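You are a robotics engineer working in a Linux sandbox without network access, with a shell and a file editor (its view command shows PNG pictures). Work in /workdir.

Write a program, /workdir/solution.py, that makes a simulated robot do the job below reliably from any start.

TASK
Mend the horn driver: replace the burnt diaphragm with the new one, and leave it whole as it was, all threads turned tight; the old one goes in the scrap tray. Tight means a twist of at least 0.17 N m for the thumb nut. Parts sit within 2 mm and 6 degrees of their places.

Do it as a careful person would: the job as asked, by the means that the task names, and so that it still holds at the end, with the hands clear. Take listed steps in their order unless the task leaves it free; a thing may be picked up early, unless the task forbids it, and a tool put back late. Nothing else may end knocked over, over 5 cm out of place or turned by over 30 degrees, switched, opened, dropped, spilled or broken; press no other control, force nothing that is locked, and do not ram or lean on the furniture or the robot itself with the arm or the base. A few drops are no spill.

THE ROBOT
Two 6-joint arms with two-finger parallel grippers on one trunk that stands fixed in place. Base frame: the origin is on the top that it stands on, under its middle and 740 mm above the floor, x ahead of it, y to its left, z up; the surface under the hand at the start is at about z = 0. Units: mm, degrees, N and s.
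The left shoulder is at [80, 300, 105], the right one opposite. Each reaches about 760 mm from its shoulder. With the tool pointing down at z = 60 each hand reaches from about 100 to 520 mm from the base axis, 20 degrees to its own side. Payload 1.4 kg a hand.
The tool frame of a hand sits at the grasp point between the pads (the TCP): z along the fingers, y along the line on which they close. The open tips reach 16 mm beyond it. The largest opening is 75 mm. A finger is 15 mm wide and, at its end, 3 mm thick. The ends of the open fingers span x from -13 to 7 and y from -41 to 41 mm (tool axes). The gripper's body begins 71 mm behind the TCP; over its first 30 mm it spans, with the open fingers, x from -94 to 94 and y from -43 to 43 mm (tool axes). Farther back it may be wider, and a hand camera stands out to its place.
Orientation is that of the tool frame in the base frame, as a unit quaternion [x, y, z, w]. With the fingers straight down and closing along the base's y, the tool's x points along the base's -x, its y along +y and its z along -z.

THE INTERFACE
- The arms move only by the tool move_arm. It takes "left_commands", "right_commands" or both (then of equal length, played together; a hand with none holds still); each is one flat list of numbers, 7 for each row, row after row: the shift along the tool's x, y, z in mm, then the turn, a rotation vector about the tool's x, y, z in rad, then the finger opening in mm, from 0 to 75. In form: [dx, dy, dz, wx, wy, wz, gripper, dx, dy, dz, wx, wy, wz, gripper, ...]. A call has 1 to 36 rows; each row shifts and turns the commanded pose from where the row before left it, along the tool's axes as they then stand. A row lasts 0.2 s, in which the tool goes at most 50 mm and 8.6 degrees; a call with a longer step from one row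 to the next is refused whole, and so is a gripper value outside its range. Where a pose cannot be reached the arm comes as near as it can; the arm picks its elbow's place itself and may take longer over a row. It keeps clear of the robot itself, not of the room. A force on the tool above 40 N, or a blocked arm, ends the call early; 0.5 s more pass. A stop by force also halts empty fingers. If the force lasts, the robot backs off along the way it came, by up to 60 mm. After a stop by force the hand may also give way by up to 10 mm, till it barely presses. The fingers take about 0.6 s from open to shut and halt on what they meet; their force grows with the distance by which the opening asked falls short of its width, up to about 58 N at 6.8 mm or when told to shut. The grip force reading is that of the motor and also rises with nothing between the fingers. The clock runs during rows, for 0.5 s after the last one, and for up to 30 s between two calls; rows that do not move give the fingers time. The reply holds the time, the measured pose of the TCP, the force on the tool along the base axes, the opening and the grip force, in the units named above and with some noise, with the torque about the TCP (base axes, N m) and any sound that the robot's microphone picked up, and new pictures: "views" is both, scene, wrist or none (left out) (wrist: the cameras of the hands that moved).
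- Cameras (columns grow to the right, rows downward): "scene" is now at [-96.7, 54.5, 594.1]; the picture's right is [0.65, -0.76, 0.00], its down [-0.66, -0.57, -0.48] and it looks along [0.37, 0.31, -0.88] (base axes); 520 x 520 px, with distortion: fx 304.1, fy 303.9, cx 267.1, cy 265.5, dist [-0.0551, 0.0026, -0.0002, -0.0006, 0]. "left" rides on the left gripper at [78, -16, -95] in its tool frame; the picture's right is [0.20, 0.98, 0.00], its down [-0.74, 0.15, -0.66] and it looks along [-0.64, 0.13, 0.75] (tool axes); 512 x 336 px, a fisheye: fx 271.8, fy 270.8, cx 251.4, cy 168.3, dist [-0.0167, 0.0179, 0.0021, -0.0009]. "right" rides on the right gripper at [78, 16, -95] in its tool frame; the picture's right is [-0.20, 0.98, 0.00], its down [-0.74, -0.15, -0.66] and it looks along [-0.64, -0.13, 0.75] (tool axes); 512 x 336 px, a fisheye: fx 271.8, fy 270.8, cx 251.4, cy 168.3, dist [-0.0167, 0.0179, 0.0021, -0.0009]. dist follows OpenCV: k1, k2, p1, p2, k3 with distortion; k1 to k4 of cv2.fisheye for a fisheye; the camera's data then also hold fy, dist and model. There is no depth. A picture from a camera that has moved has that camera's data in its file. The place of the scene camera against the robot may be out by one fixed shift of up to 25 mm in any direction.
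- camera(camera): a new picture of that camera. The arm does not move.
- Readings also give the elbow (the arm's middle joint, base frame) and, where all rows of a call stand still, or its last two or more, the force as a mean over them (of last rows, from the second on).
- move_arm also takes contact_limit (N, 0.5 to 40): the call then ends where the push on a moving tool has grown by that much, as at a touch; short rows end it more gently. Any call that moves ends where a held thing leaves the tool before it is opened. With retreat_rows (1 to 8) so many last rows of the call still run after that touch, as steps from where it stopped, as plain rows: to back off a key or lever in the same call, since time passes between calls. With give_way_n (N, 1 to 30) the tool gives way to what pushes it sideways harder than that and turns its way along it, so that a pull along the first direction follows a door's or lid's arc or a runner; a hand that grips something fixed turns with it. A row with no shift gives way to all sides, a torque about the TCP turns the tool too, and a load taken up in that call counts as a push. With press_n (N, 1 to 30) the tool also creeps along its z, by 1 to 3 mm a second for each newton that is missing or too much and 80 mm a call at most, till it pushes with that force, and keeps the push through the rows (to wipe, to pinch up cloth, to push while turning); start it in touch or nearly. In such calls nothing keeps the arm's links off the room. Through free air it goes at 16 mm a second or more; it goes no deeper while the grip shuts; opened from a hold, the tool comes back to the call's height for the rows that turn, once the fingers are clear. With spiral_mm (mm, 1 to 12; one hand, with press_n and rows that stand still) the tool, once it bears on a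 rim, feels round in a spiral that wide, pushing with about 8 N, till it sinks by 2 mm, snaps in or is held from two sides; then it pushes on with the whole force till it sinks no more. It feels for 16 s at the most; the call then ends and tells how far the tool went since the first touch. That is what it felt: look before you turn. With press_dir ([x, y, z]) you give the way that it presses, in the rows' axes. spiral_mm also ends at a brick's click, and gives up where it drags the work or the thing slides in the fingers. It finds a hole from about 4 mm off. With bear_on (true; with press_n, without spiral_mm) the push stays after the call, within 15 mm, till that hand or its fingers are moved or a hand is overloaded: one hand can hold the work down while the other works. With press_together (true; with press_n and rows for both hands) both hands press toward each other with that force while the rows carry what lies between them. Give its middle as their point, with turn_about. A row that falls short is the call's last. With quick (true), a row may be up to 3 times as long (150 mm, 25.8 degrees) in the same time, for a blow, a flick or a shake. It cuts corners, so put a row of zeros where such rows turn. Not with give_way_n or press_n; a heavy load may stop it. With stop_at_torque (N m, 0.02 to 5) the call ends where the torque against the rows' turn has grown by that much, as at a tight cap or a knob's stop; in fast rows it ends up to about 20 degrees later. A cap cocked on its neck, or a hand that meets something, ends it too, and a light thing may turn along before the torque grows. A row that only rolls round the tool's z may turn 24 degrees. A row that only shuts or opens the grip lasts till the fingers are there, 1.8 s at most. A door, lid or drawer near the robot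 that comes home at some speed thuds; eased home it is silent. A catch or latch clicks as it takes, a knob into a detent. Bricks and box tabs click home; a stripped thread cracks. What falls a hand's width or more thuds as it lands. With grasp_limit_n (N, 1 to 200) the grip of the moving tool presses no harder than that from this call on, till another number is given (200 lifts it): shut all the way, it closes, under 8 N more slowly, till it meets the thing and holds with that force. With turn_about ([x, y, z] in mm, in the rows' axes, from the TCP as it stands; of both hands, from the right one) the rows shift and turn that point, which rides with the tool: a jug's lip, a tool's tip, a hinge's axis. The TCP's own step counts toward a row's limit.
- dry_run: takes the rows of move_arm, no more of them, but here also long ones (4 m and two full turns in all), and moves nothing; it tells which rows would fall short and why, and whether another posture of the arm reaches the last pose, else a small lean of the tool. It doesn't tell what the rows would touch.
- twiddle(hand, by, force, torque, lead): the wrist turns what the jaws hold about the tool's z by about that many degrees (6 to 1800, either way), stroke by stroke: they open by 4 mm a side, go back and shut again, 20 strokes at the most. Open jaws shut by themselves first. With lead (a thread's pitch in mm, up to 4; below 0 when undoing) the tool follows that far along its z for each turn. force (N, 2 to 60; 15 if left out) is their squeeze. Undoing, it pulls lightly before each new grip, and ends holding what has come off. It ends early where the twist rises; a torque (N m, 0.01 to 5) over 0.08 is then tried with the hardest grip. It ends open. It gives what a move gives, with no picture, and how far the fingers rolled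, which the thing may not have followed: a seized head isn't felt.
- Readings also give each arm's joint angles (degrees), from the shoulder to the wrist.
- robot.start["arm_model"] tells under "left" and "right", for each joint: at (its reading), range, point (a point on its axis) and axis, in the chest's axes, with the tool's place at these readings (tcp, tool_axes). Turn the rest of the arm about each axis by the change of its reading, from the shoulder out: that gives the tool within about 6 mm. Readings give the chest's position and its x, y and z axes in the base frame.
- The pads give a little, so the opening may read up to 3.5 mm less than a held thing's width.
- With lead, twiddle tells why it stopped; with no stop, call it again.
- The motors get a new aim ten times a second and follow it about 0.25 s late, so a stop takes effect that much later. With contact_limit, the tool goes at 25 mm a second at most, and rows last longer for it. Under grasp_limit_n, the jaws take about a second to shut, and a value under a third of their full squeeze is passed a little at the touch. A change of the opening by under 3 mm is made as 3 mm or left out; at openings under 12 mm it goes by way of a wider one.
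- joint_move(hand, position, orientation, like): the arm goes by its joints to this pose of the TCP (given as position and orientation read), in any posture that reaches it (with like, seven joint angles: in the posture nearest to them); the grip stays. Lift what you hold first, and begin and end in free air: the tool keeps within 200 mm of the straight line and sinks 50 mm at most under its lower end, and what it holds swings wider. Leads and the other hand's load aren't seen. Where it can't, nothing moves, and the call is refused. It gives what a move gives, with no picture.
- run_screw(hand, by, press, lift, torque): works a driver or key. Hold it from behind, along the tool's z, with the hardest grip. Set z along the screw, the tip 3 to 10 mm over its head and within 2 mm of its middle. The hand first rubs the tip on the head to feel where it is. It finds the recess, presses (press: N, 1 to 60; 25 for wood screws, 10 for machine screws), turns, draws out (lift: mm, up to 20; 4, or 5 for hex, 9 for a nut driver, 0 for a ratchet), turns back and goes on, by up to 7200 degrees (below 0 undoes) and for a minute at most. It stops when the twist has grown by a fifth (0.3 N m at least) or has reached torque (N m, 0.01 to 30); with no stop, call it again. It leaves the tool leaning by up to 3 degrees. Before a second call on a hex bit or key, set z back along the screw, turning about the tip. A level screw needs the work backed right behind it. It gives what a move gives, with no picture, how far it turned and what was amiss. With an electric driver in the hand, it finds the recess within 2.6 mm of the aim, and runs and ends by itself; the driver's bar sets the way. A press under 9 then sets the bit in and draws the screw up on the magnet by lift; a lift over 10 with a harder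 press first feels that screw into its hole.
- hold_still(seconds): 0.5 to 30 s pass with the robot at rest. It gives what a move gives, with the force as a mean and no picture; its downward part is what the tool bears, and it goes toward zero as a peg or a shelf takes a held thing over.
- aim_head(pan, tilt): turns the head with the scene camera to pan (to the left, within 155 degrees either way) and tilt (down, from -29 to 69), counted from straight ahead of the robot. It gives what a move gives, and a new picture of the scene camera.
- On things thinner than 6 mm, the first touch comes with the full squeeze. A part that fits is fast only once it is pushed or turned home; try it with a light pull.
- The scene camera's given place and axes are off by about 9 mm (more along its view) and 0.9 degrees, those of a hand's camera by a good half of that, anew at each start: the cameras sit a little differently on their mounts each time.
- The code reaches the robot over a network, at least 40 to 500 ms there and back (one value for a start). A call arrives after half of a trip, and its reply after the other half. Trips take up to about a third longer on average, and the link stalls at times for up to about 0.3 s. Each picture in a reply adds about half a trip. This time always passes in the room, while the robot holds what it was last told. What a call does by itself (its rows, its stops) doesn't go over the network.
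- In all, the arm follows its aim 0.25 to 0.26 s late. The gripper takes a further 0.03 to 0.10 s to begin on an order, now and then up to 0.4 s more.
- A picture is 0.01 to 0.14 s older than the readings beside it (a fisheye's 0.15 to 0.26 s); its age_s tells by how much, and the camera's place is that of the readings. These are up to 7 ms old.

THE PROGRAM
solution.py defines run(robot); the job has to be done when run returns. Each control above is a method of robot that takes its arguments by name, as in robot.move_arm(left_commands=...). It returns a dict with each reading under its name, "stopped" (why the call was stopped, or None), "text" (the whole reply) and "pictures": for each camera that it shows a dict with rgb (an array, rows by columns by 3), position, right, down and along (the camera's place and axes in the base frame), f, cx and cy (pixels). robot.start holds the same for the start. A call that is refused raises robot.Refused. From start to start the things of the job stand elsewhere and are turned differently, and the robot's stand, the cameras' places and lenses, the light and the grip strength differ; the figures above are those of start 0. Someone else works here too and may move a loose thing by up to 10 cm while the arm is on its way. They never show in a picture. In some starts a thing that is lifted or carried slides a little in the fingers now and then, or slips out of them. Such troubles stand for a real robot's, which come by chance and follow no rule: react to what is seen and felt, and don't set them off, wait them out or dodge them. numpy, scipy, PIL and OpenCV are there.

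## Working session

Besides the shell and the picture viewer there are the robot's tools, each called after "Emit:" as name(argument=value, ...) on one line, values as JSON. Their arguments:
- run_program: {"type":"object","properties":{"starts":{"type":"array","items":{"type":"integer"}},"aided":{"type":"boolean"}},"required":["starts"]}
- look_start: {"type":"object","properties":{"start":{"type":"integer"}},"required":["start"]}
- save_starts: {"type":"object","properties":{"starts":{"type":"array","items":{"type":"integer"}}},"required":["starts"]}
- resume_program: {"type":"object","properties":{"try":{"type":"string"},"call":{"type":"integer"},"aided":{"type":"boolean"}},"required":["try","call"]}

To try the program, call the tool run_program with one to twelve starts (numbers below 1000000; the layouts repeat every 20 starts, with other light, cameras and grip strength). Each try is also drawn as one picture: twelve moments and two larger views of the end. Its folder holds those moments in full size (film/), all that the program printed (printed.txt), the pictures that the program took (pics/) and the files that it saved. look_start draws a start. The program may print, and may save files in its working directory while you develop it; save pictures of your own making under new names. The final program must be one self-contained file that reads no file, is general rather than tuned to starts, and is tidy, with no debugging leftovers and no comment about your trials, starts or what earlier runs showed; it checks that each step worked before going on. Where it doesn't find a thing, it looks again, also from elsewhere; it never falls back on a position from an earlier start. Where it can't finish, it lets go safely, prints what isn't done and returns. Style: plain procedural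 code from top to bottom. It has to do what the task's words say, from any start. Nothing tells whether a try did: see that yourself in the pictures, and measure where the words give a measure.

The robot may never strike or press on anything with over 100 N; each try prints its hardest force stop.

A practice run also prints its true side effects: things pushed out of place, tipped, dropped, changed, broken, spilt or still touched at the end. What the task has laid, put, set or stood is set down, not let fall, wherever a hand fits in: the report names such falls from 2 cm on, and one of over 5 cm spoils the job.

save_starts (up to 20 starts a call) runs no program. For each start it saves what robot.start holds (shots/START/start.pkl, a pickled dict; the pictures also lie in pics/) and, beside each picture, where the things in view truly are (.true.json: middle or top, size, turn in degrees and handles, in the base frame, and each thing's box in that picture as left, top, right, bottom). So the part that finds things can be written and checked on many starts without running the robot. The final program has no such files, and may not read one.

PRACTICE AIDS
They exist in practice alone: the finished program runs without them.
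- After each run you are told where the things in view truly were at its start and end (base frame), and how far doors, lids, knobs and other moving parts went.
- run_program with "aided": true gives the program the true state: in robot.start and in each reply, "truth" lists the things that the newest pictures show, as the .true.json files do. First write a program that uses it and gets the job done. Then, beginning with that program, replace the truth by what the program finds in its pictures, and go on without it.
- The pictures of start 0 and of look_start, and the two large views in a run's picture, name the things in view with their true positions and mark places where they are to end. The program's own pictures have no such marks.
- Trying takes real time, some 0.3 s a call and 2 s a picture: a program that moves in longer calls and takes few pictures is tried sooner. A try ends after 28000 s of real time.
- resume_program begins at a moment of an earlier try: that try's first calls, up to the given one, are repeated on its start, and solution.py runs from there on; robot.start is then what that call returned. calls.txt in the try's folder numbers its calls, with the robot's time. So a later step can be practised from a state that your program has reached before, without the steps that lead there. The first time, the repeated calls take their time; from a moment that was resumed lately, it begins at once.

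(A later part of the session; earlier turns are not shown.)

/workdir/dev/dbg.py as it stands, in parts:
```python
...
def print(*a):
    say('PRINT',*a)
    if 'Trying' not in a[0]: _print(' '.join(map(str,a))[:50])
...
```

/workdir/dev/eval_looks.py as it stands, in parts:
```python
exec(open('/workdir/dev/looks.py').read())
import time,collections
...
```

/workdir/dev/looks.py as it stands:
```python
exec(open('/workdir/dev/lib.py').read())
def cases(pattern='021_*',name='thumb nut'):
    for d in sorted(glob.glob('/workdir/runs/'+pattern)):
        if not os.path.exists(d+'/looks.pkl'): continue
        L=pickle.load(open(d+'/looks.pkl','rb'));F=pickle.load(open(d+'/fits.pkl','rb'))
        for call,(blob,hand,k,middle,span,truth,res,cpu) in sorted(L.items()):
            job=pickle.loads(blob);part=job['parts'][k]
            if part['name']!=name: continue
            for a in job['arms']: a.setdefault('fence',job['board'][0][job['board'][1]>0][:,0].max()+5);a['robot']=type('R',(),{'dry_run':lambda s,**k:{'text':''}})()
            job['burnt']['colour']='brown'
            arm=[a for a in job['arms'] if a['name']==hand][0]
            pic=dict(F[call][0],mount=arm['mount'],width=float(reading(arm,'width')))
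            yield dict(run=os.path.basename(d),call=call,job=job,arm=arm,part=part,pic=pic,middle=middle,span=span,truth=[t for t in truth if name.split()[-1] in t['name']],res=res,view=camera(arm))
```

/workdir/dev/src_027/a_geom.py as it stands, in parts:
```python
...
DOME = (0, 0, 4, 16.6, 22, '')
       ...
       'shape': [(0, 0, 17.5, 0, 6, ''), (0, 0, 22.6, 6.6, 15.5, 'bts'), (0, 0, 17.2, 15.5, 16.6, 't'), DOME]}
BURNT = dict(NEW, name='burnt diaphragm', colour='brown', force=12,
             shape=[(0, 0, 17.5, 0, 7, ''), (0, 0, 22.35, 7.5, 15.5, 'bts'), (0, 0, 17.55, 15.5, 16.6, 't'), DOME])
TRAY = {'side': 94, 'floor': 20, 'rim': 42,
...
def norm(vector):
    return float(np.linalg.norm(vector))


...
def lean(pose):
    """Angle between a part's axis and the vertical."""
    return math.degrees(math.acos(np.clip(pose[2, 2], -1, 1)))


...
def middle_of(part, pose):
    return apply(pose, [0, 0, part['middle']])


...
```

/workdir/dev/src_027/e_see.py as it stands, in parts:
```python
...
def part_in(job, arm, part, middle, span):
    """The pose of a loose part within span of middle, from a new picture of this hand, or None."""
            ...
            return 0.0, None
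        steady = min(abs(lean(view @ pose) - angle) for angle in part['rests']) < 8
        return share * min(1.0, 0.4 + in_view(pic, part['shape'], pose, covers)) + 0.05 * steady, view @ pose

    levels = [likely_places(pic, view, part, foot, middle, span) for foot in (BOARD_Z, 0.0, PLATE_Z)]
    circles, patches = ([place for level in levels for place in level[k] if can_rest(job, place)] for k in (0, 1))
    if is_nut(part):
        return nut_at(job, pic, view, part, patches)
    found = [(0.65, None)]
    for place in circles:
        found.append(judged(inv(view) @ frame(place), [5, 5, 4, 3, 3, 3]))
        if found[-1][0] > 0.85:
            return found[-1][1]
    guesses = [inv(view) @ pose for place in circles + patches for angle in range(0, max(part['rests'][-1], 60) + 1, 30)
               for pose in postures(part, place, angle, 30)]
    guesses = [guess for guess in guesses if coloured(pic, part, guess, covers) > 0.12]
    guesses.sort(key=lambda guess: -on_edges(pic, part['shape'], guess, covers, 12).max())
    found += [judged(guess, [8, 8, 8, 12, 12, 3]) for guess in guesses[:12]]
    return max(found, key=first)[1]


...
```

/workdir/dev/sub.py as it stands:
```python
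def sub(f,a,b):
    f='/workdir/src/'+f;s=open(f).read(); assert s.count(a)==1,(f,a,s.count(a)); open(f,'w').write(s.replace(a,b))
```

View /workdir/pics/a.png

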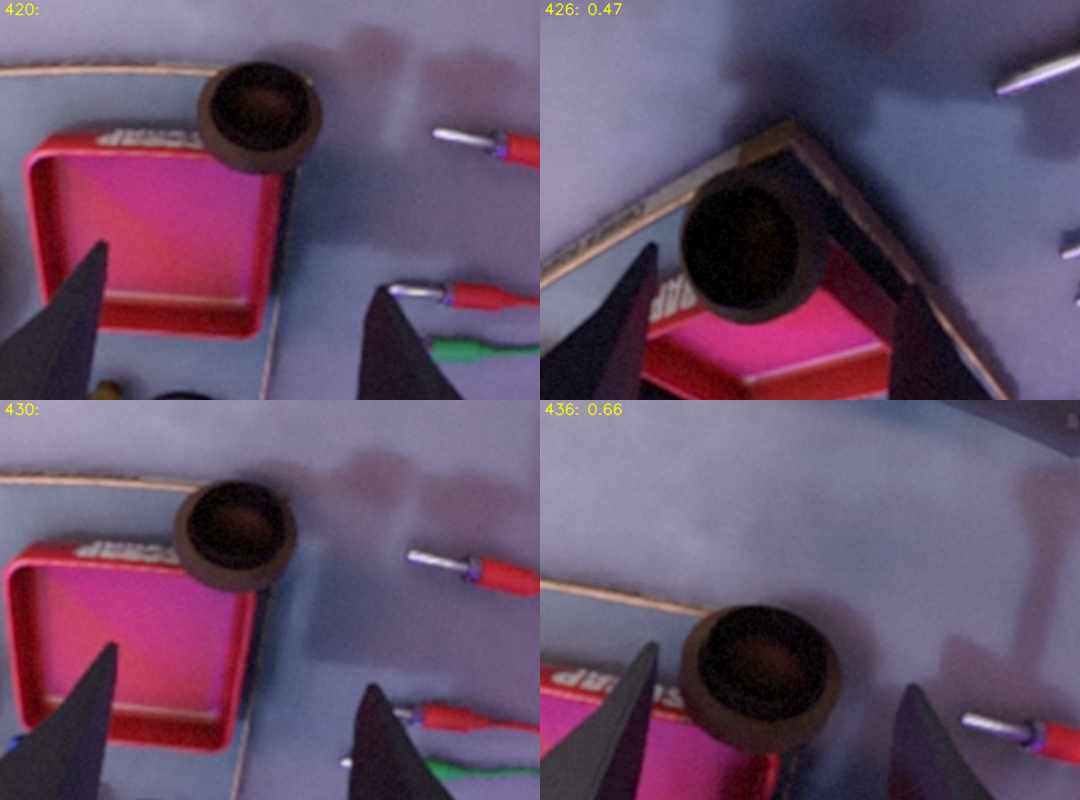

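```bash
cd /workdir && cat > /tmp/k7.py <<'E'
exec(open('/workdir/dev/looks.py').read())
import collections
edges=sys.argv[1].replace('-','')
res=collections.OrderedDict()
for c in cases('02[4567]_*','burnt diaphragm'):
    t=[t for t in c['truth'] if 'burnt' in t['name']]
    if not t: continue
    r=res.setdefault((c['run'],round(t[0]['tilt']/8)),[t[0]['tilt']])
    if len(r)>4: continue
    c['part']['shape']=[(0,0,17.5,0,7,edges)]+c['part']['shape'][1:]
    picture=lambda arm:c['pic'];glimpse_driver=lambda *a:None
    p=part_in(c['job'],c['arm'],c['part'],c['middle'],c['span'])
    r.append(None if p is None else int(lean(p)))
print(sys.argv[1],' | '.join('%d:%s'%(v[0],','.join(str(x)[:3] for x in v[1:])) for k,v in res.items()))
E
for e in - b; do OMP_NUM_THREADS=1 python3 /tmp/k7.py $e & done; wait; for e in bt bts; do OMP_NUM_THREADS=1 python3 /tmp/k7.py $e & done; wait
```

```text
- 16:Non,15,16 | 129:157,Non,Non,Non | 138:142,Non,Non,Non | 59:53,146,Non,92 | 141:155,152,154 | 60:60,172,173,58 | 57:53,152,168,55 | 90:85,93,86 | 0:1 | 0:0 | 0:0,1,0,0 | 0:0 | 0:0 | 0:0 | 0:1 | 0:1 | 0:0 | 0:0,0,0,0 | 0:0 | 129:Non,100,159,170 | 0:0 | 180:1 | 0:0 | 0:0
b 16:Non,15,16 | 129:47,Non,Non,Non | 138:151,Non,Non,Non | 59:53,Non,Non,92 | 141:Non,36,35 | 60:60,58,58,58 | 57:53,55,55,55 | 90:Non,Non,Non | 0:1 | 0:0 | 0:0,1,0,0 | 0:0 | 0:0 | 0:0 | 0:1 | 0:1 | 0:0 | 0:0,0,0,0 | 0:0 | 129:Non,Non,49,49 | 0:0 | 180:1 | 0:0 | 0:0
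bts 16:Non,15,16 | 129:125,Non,Non,Non | 138:135,Non,Non,Non | 59:53,Non,Non,57 | 141:135,36,35 | 60:60,58,Non,58 | 57:53,55,55,55 | 90:Non,Non,Non | 0:1 | 0:0 | 0:0,1,0,0 | 0:0 | 0:0 | 0:0 | 0:1 | 0:1 | 0:0 | 0:0,0,0,0 | 0:0 | 129:Non,Non,49,49 | 0:0 | 180:1 | 0:0 | 0:0
bt 16:Non,15,16 | 129:125,Non,Non,Non | 138:135,Non,Non,Non | 59:53,Non,Non,57 | 141:135,36,35 | 60:60,58,58,58 | 57:53,55,55,55 | 90:Non,Non,Non | 0:1 | 0:0 | 0:0,1,0,0 | 0:0 | 0:0 | 0:0 | 0:1 | 0:1 | 0:0 | 0:0,0,0,0 | 0:0 | 129:Non,Non,49,49 | 0:0 | 180:1 | 0:0 | 0:0
```

```bash
cd /workdir && cat > /tmp/k8.py <<'E'
exec(open('/workdir/dev/looks.py').read())
import collections
src=open('/workdir/src/e_see.py').read().replace("found = [(0.65, None)]","found = [(0.3, None)]").replace("            return found[-1][1]","            return found[-1]").replace("return max(found, key=first)[1]","return max(found, key=first)")
exec(src)
edges=sys.argv[1].replace('-','')
res=collections.OrderedDict()
for c in cases('02[4567]_*','burnt diaphragm'):
    t=[t for t in c['truth'] if 'burnt' in t['name']]
    r=res.setdefault((c['run'],round(t[0]['tilt']/8) if t else -1),[t[0]['tilt'] if t else -1])
    if len(r)>4: continue
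    c['part']['shape']=[(0,0,17.5,0,7,edges)]+c['part']['shape'][1:]
    picture=lambda arm:c['pic'];glimpse_driver=lambda *a:None
    m,p=part_in(c['job'],c['arm'],c['part'],c['middle'],c['span'])
    far='' if p is None or t and norm(middle_of(c['part'],p)[:2]-t[0]['centre'][:2])<36 else 'X'
    r.append('-' if p is None else '%d/%d%s'%(lean(p),100*m,far))
print(sys.argv[1],' | '.join('%d:%s'%(v[0],','.join(v[1:])) for k,v in res.items()))
E
for e in - bt; do OMP_NUM_THREADS=1 python3 /tmp/k8.py $e & done; wait
```

```text
- 16:157/62,15/96,16/96 | 129:157/72,-,-,- | 138:142/74,-,-,- | 59:53/76,146/72,149/63,92/77 | 141:155/72X,152/71,154/71 | 60:60/96,172/74,173/76,58/85 | 57:53/88,152/75,168/73,55/85 | 90:85/69,93/70,86/69 | 0:1/102 | 0:0/102 | 0:0/103,1/99,0/102,0/102 | 0:0/102 | 0:0/99 | 0:0/102 | 0:1/90 | 0:1/94 | 0:0/100 | 0:0/102,0/99,0/100,0/101 | 0:0/103 | 129:-,100/66,159/87,170/85 | 0:0/103 | 180:1/97 | 0:0/103 | 0:0/99
bt 16:-,15/96,16/97 | 129:125/67,-,-,- | 138:135/67,-,-,- | 59:53/76,35/56,27/51,57/66 | 141:135/69,36/69,35/68 | 60:60/88,58/86,58/91,58/85 | 57:53/89,55/78,55/82,55/86 | 90:85/62,89/56,94/58 | 0:1/102 | 0:0/102 | 0:0/103,1/99,0/102,0/102 | 0:0/102 | 0:0/99 | 0:0/102 | 0:1/90 | 0:1/94 | 0:0/100 | 0:0/102,0/99,0/100,0/101 | 0:0/103 | 129:-,43/56,49/74,49/72 | 0:0/103 | 180:1/97 | 0:0/103 | 0:0/99
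```

```bash
cd /workdir && python3 - <<'E'
exec(open('dev/sub.py').read())
sub('a_geom.py',"shape=[(0, 0, 17.5, 0, 7, ''), (0, 0, 22.35, 7.5, 15.5, 'bts'), (0, 0, 17.55, 15.5, 16.6, 't'), DOME])",
"shape=[(0, 0, 17.5, 0, 7, 'bt'), (0, 0, 22.35, 7.5, 15.5, 'bts'), (0, 0, 17.55, 15.5, 16.6, 't'), DOME])")
sub('e_see.py',"found = [(0.65, None)]","found = [(0.55 if part is job['burnt'] else 0.65, None)]")
E
grep -h "truth.*new diap" runs/024_start1026/log.txt | sed 's/.*\(\[[0-9]*\]\).*new diap \([^'"'"']*\).*/\1 \2/' | awk '{t=substr($3,2); k=int((t+20)/45); if(k!=p)printf "%s; ",$0; p=k}'; echo; grep -E "new diaphragm|^\[[0-9]*\] hold" runs/024_start1026/log.txt | head -14 | cut -c1-130; cat > /tmp/k9.py <<'E'
exec(open('/workdir/dev/looks.py').read())
for c in cases('02[1-7]_*','new diaphragm'):
    t=[t for t in c['truth'] if 'new' in t['name']]
    if t and (t[0]['tilt']>42 or c['res'] is not None and lean(c['res'])>42): print(c['run'][:3],c['run'][-4:],c['call'],t[0]['tilt'],None if c['res'] is None else int(lean(c['res'])),end=' | ')
E
python3 /tmp/k9.py
```

```text
[31] 288,-126,27 t180 y109; 
[0] ==== STEP lay_out new diaphragm
[17] <part_in right new diaphragm -> [287.4, -205.9, 18.2]/1
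[17] <locate new diaphragm -> right
[17] grasp right new diaphragm [287.4, -205.9, 18.2]/1 grip [0, 30.0, 0]
[28] <take_hold new diaphragm [283.4, -205.9, 18.0]/2 -> None [-1.03, -0.05, 22.0] pitch 2.59 tcp [282.3, -205.9, 40.0]
[31] PRINT Trying again: the new diaphragm slipped out of the fingers
[35] <part_in left new diaphragm -> [286.2, -128.4, 18.9]/1
[38] <part_in right new diaphragm -> [289.2, -127.0, 16.7]/1
[38] <locate new diaphragm -> right
[38] grasp right new diaphragm [289.2, -127.0, 16.7]/1 grip [0, 30.0, 0]
[50] <take_hold new diaphragm [288.4, -127.7, 16.3]/0 -> None [-1.12, 0.03, 20.59] pitch 0.37 tcp [287.52, -128.32, 36.94]
[91] <part_in left new diaphragm -> [286.5, -19.1, 37.8]/179
[91] <locate new diaphragm -> left
[91] <attempt lay_out new diaphragm -> True
021 1002 35 180 1 | 021 1002 38 180 4 | 021 1002 71 180 1 | 023 1000 11 38 153 | 023 1002 38 180 1 | 023 1002 41 180 1 | 023 1002 90 180 1 | 023 1005 583 180 64 | 023 1005 585 180 59 | 023 1005 587 180 91 | 023 1005 591 180 0 | 024 1020 401 36 157 | 024 1020 433 90 88 | 024 1022 36 180 2 | 024 1022 39 180 4 | 024 1022 68 180 1 | 024 1022 293 180 1 | 024 1026 35 180 1 | 024 1026 38 180 1 | 024 1026 91 180 179 | 026 1046 34 180 2 | 026 1046 37 180 3 | 026 1046 71 180 1 | 026 1046 390 180 2 | 027 1060 310 36 157 | 027 1060 324 90 86 | 027 1060 326 90 87 | 
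```

```bash
cd /workdir && wc -l src/*.py && cat src/a_geom.py
```

```text
  197 src/a_geom.py
  216 src/b_fit.py
  157 src/c_find.py
  252 src/d_arm.py
  354 src/e_see.py
  336 src/f_handle.py
  165 src/g_nuts.py
   92 src/z_main.py
 1769 total
import itertools
import math

import cv2
import numpy as np
from scipy.ndimage import binary_fill_holes
from scipy.spatial.transform import Rotation

# Sizes in mm. A shape is a list of upright drums (x, y, radius, bottom, top, edges), where
# edges names the outlines to look for: t = top rim, b = bottom rim, s = sides.
BOARD_Z = 16.0
PLATE_Z = 68.0
TRAVEL_Z = 135.0
WORK_AREA = np.array([300.0, 0, 0])
STUDS = [(56 * math.cos(a), 56 * math.sin(a)) for a in np.radians([180, 60, -60])]
MAGNET = ([(0, 0, 70, BOARD_Z, 56, ''), (0, 0, 67.4, 56, PLATE_Z, 't')]
          + [(x, y, 2.4, PLATE_Z, 81.1, 'bts') for x, y in STUDS])
DOME = (0, 0, 4, 16.6, 22, '')
# The parts. Each shows a circle of this radius and colour at the height top. It is gripped at the
# height middle, with the TCP at the height hold, and meets its seat when it is still lead above it.
# It can lie with its axis at the angles rests from the vertical.
NUT = {'name': 'thumb nut', 'top': 24.5, 'radius': 11.7, 'colour': 'brass', 'span': 12, 'symmetry': 0,
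       'middle': 18.5, 'hold': 26, 'opening': 40, 'force': 50, 'lead': 2.2, 'rests': (0, 90, 180),
       'shape': [(0, 0, 2.6, 0, 1, 'b'), (0, 0, 7.1, 0, 12.6, 'bs'), (0, 0, 12, 12.6, 24.4, 'bts'),
                 (0, 0, 10.4, 24.4, 26.2, 't')]}
CAP = {'name': 'back cap', 'top': 22, 'radius': 27.15, 'colour': 'blue', 'span': 67, 'symmetry': 120,
       'middle': 14, 'hold': 24, 'opening': 72, 'force': 35, 'lead': 13, 'rests': (0,),
       'shape': ([(0, 0, 27.15, 0, 21, 'bts'), (0, 0, 25, 21, 23.2, 't')]
                 + [(x, y, 10.6, 0, 5, 'bt') for x, y in STUDS] + [(x, y, 3.4, 4.9, 5, 't') for x, y in STUDS])}
NEW = {'name': 'new diaphragm', 'top': 16, 'radius': 22.6, 'colour': 'bright', 'span': 23, 'symmetry': 0,
       'middle': 11, 'hold': 24, 'opening': 60, 'force': 8, 'lead': 6, 'rests': (0, 90, 180),
       'shape': [(0, 0, 17.5, 0, 6, ''), (0, 0, 22.6, 6.6, 15.5, 'bts'), (0, 0, 17.2, 15.5, 16.6, 't'), DOME]}
BURNT = dict(NEW, name='burnt diaphragm', colour='brown', force=12,
             shape=[(0, 0, 17.5, 0, 7, 'bt'), (0, 0, 22.35, 7.5, 15.5, 'bts'), (0, 0, 17.55, 15.5, 16.6, 't'), DOME])
TRAY = {'side': 94, 'floor': 20, 'rim': 42,
        'shape': [(0, 0, 50, 0, 20, '')] + [(x, y, 5, 0, 42, '') for x in range(-44, 45, 11) for y in range(-44, 45, 11)
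                                            if 44 in (abs(x), abs(y))]}
# The nuts: height of the foot when home and when off the thread, and the turn between, in degrees.
HOME_Z, FREE_Z, THREAD = 73.0, 79.0, 2160
TIGHT = 0.17
TOUCH = 9.0
# How far the hand can lean at the board before its body touches; less when gripping with its back down.
TILT, BACK_TILT = 42.0, 37.0
# Where to slide a part to, in turn, until it sinks into its seat.
SHIFTS = [(0, 0), (0, 0), (1.3, 0), (-1.3, 0), (0, 1.3), (0, -1.3)]
# A finger's outline as its camera sees it: (x, distance from the gripping face, z).
FINGER = np.array([[7.8, 20.2, -45], [7.9, 7.4, -14.5], [7.7, 2.6, 12.2], [7.7, 0, 12.7],
                   [-5.1, -0.4, 10.5], [-55.3, 2.7, -45]])
# The front of the gripper's body and the middle of the wrist, in the tool's frame.
BODY = np.array([(x, y, -71) for x in np.linspace(-94, 94, 15) for y in np.linspace(-43, 43, 7)])
WRIST = (-44, 0, -167)
DOWN = np.diag([-1.0, 1.0, -1.0])


class Mishap(Exception):
    """A step did not work out."""


# ---------------------------------------------------------------- poses and cameras

def frame(place=(0, 0, 0), axes=np.eye(3)):
    pose = np.eye(4)
    pose[:3, :3], pose[:3, 3] = axes, place
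    return pose


def turn(degrees):
    return Rotation.from_rotvec(degrees, degrees=True).as_matrix()


def turn_of(axes):
    return Rotation.from_matrix(axes).as_rotvec(degrees=True)


def inv(pose):
    return frame(-pose[:3, :3].T @ pose[:3, 3], pose[:3, :3].T)


def apply(pose, points):
    return np.asarray(points, float) @ pose[:3, :3].T + pose[:3, 3]


def norm(vector):
    return float(np.linalg.norm(vector))


def first(items):
    return items[0]


def wrap(angle, period=360):
    return (angle + period / 2) % period - period / 2


def about_z(angle):
    return frame(axes=turn([0, 0, angle]))


def raised(pose, height):
    return frame([0, 0, height]) @ pose


def lean(pose):
    """Angle between a part's axis and the vertical."""
    return math.degrees(math.acos(np.clip(pose[2, 2], -1, 1)))


def between(pose, other):
    """Angle between the axes of two parts."""
    return lean(inv(pose) @ other)


def pitch(hold):
    """The angle between a held part's axis and the fingers."""
    return 180 - lean(hold)


def levelled(pose):
    return frame(pose[:3, 3], turn([0, 0, math.degrees(math.atan2(pose[1, 0] - pose[0, 1], pose[0, 0] + pose[1, 1]))]))


def bearing(direction):
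    return math.degrees(math.atan2(direction[1], direction[0]))


def middle_of(part, pose):
    return apply(pose, [0, 0, part['middle']])


def lowest(part, pose):
    """The height of a part's lowest point."""
    slope = math.sin(math.radians(lean(pose)))
    return min(apply(pose, [x, y, z])[2] - r * slope for x, y, r, low, high, _ in part['shape'] for z in (low, high))


def resting(part, place, axes):
    """The pose of a part with these axes that rests on place."""
    pose = frame(place - axes[:, 2] * part['middle'], axes)
    return raised(pose, place[2] - lowest(part, pose))


def righted(part, pose, angle):
    """A part's pose, turned about its middle by this angle towards the upright."""
    axis = np.cross(pose[:3, 2], [0, 0, 1])
    axes = turn(axis * angle / max(norm(axis), 1e-9)) @ pose[:3, :3]
    return frame(middle_of(part, pose) - axes[:, 2] * part['middle'], axes)


def pointed(part, pose, axis):
    """A part's pose, swung about its middle the shortest way to have this axis."""
    swing = Rotation.align_vectors([axis], [pose[:3, 2]])[0].as_matrix()
    return frame(middle_of(part, pose) - np.multiply(axis, part['middle']), swing @ pose[:3, :3])


def camera_pose(pic):
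    axes = np.array([pic['right'], pic['down'], pic['along']], float).T
    return frame(pic['position'], Rotation.from_matrix(axes).as_matrix())


def project(pic, points):
    """Pixels of points given in the camera's frame."""
    k = pic['dist']
    r = np.maximum(np.hypot(points[..., 0], points[..., 1]), 1e-9)
    if pic['model'] == 'fisheye':
        t = np.arctan2(r, points[..., 2])
        scale = t * np.polyval([k[3], k[2], k[1], k[0], 1], t * t) / r
    else:
        t = np.minimum(r / np.maximum(points[..., 2], 1e-6), 2.0)
        scale = t * np.polyval([k[4], k[1], k[0], 1], t * t) / r
    return points[..., :2] * scale[..., None] * [pic['f'], pic['fy']] + [pic['cx'], pic['cy']]


def rays(pic, pixels):
    """Unit directions of pixels in the camera's frame."""
    k = pic['dist']
    xy = (np.asarray(pixels, float) - [pic['cx'], pic['cy']]) / [pic['f'], pic['fy']]
    t = d = np.maximum(np.linalg.norm(xy, axis=-1, keepdims=True), 1e-9)
    fisheye = pic['model'] == 'fisheye'
    for _ in range(8):
        t = d / np.polyval([k[3], k[2], k[1], k[0], 1] if fisheye else [k[4], k[1], k[0], 1], t * t)
    t = t if fisheye else np.arctan(t)
    return np.concatenate([np.sin(t) * xy / d, np.cos(t)], -1)


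def sample(image, pixels):
    flat = pixels.reshape(-1, pixels.shape[-2], 2).astype(np.float32)
    values = cv2.remap(image, flat, None, cv2.INTER_LINEAR, borderMode=cv2.BORDER_REPLICATE)
    return values.reshape(pixels.shape[:-1] + image.shape[2:])


def tone(pic):
    if 'tone' not in pic:
        lifted = 16 * np.sqrt(np.asarray(pic['rgb'], np.float32) + 6)
        pic['tone'] = cv2.GaussianBlur(lifted, (0, 0), 0.7)
    return pic['tone']
```

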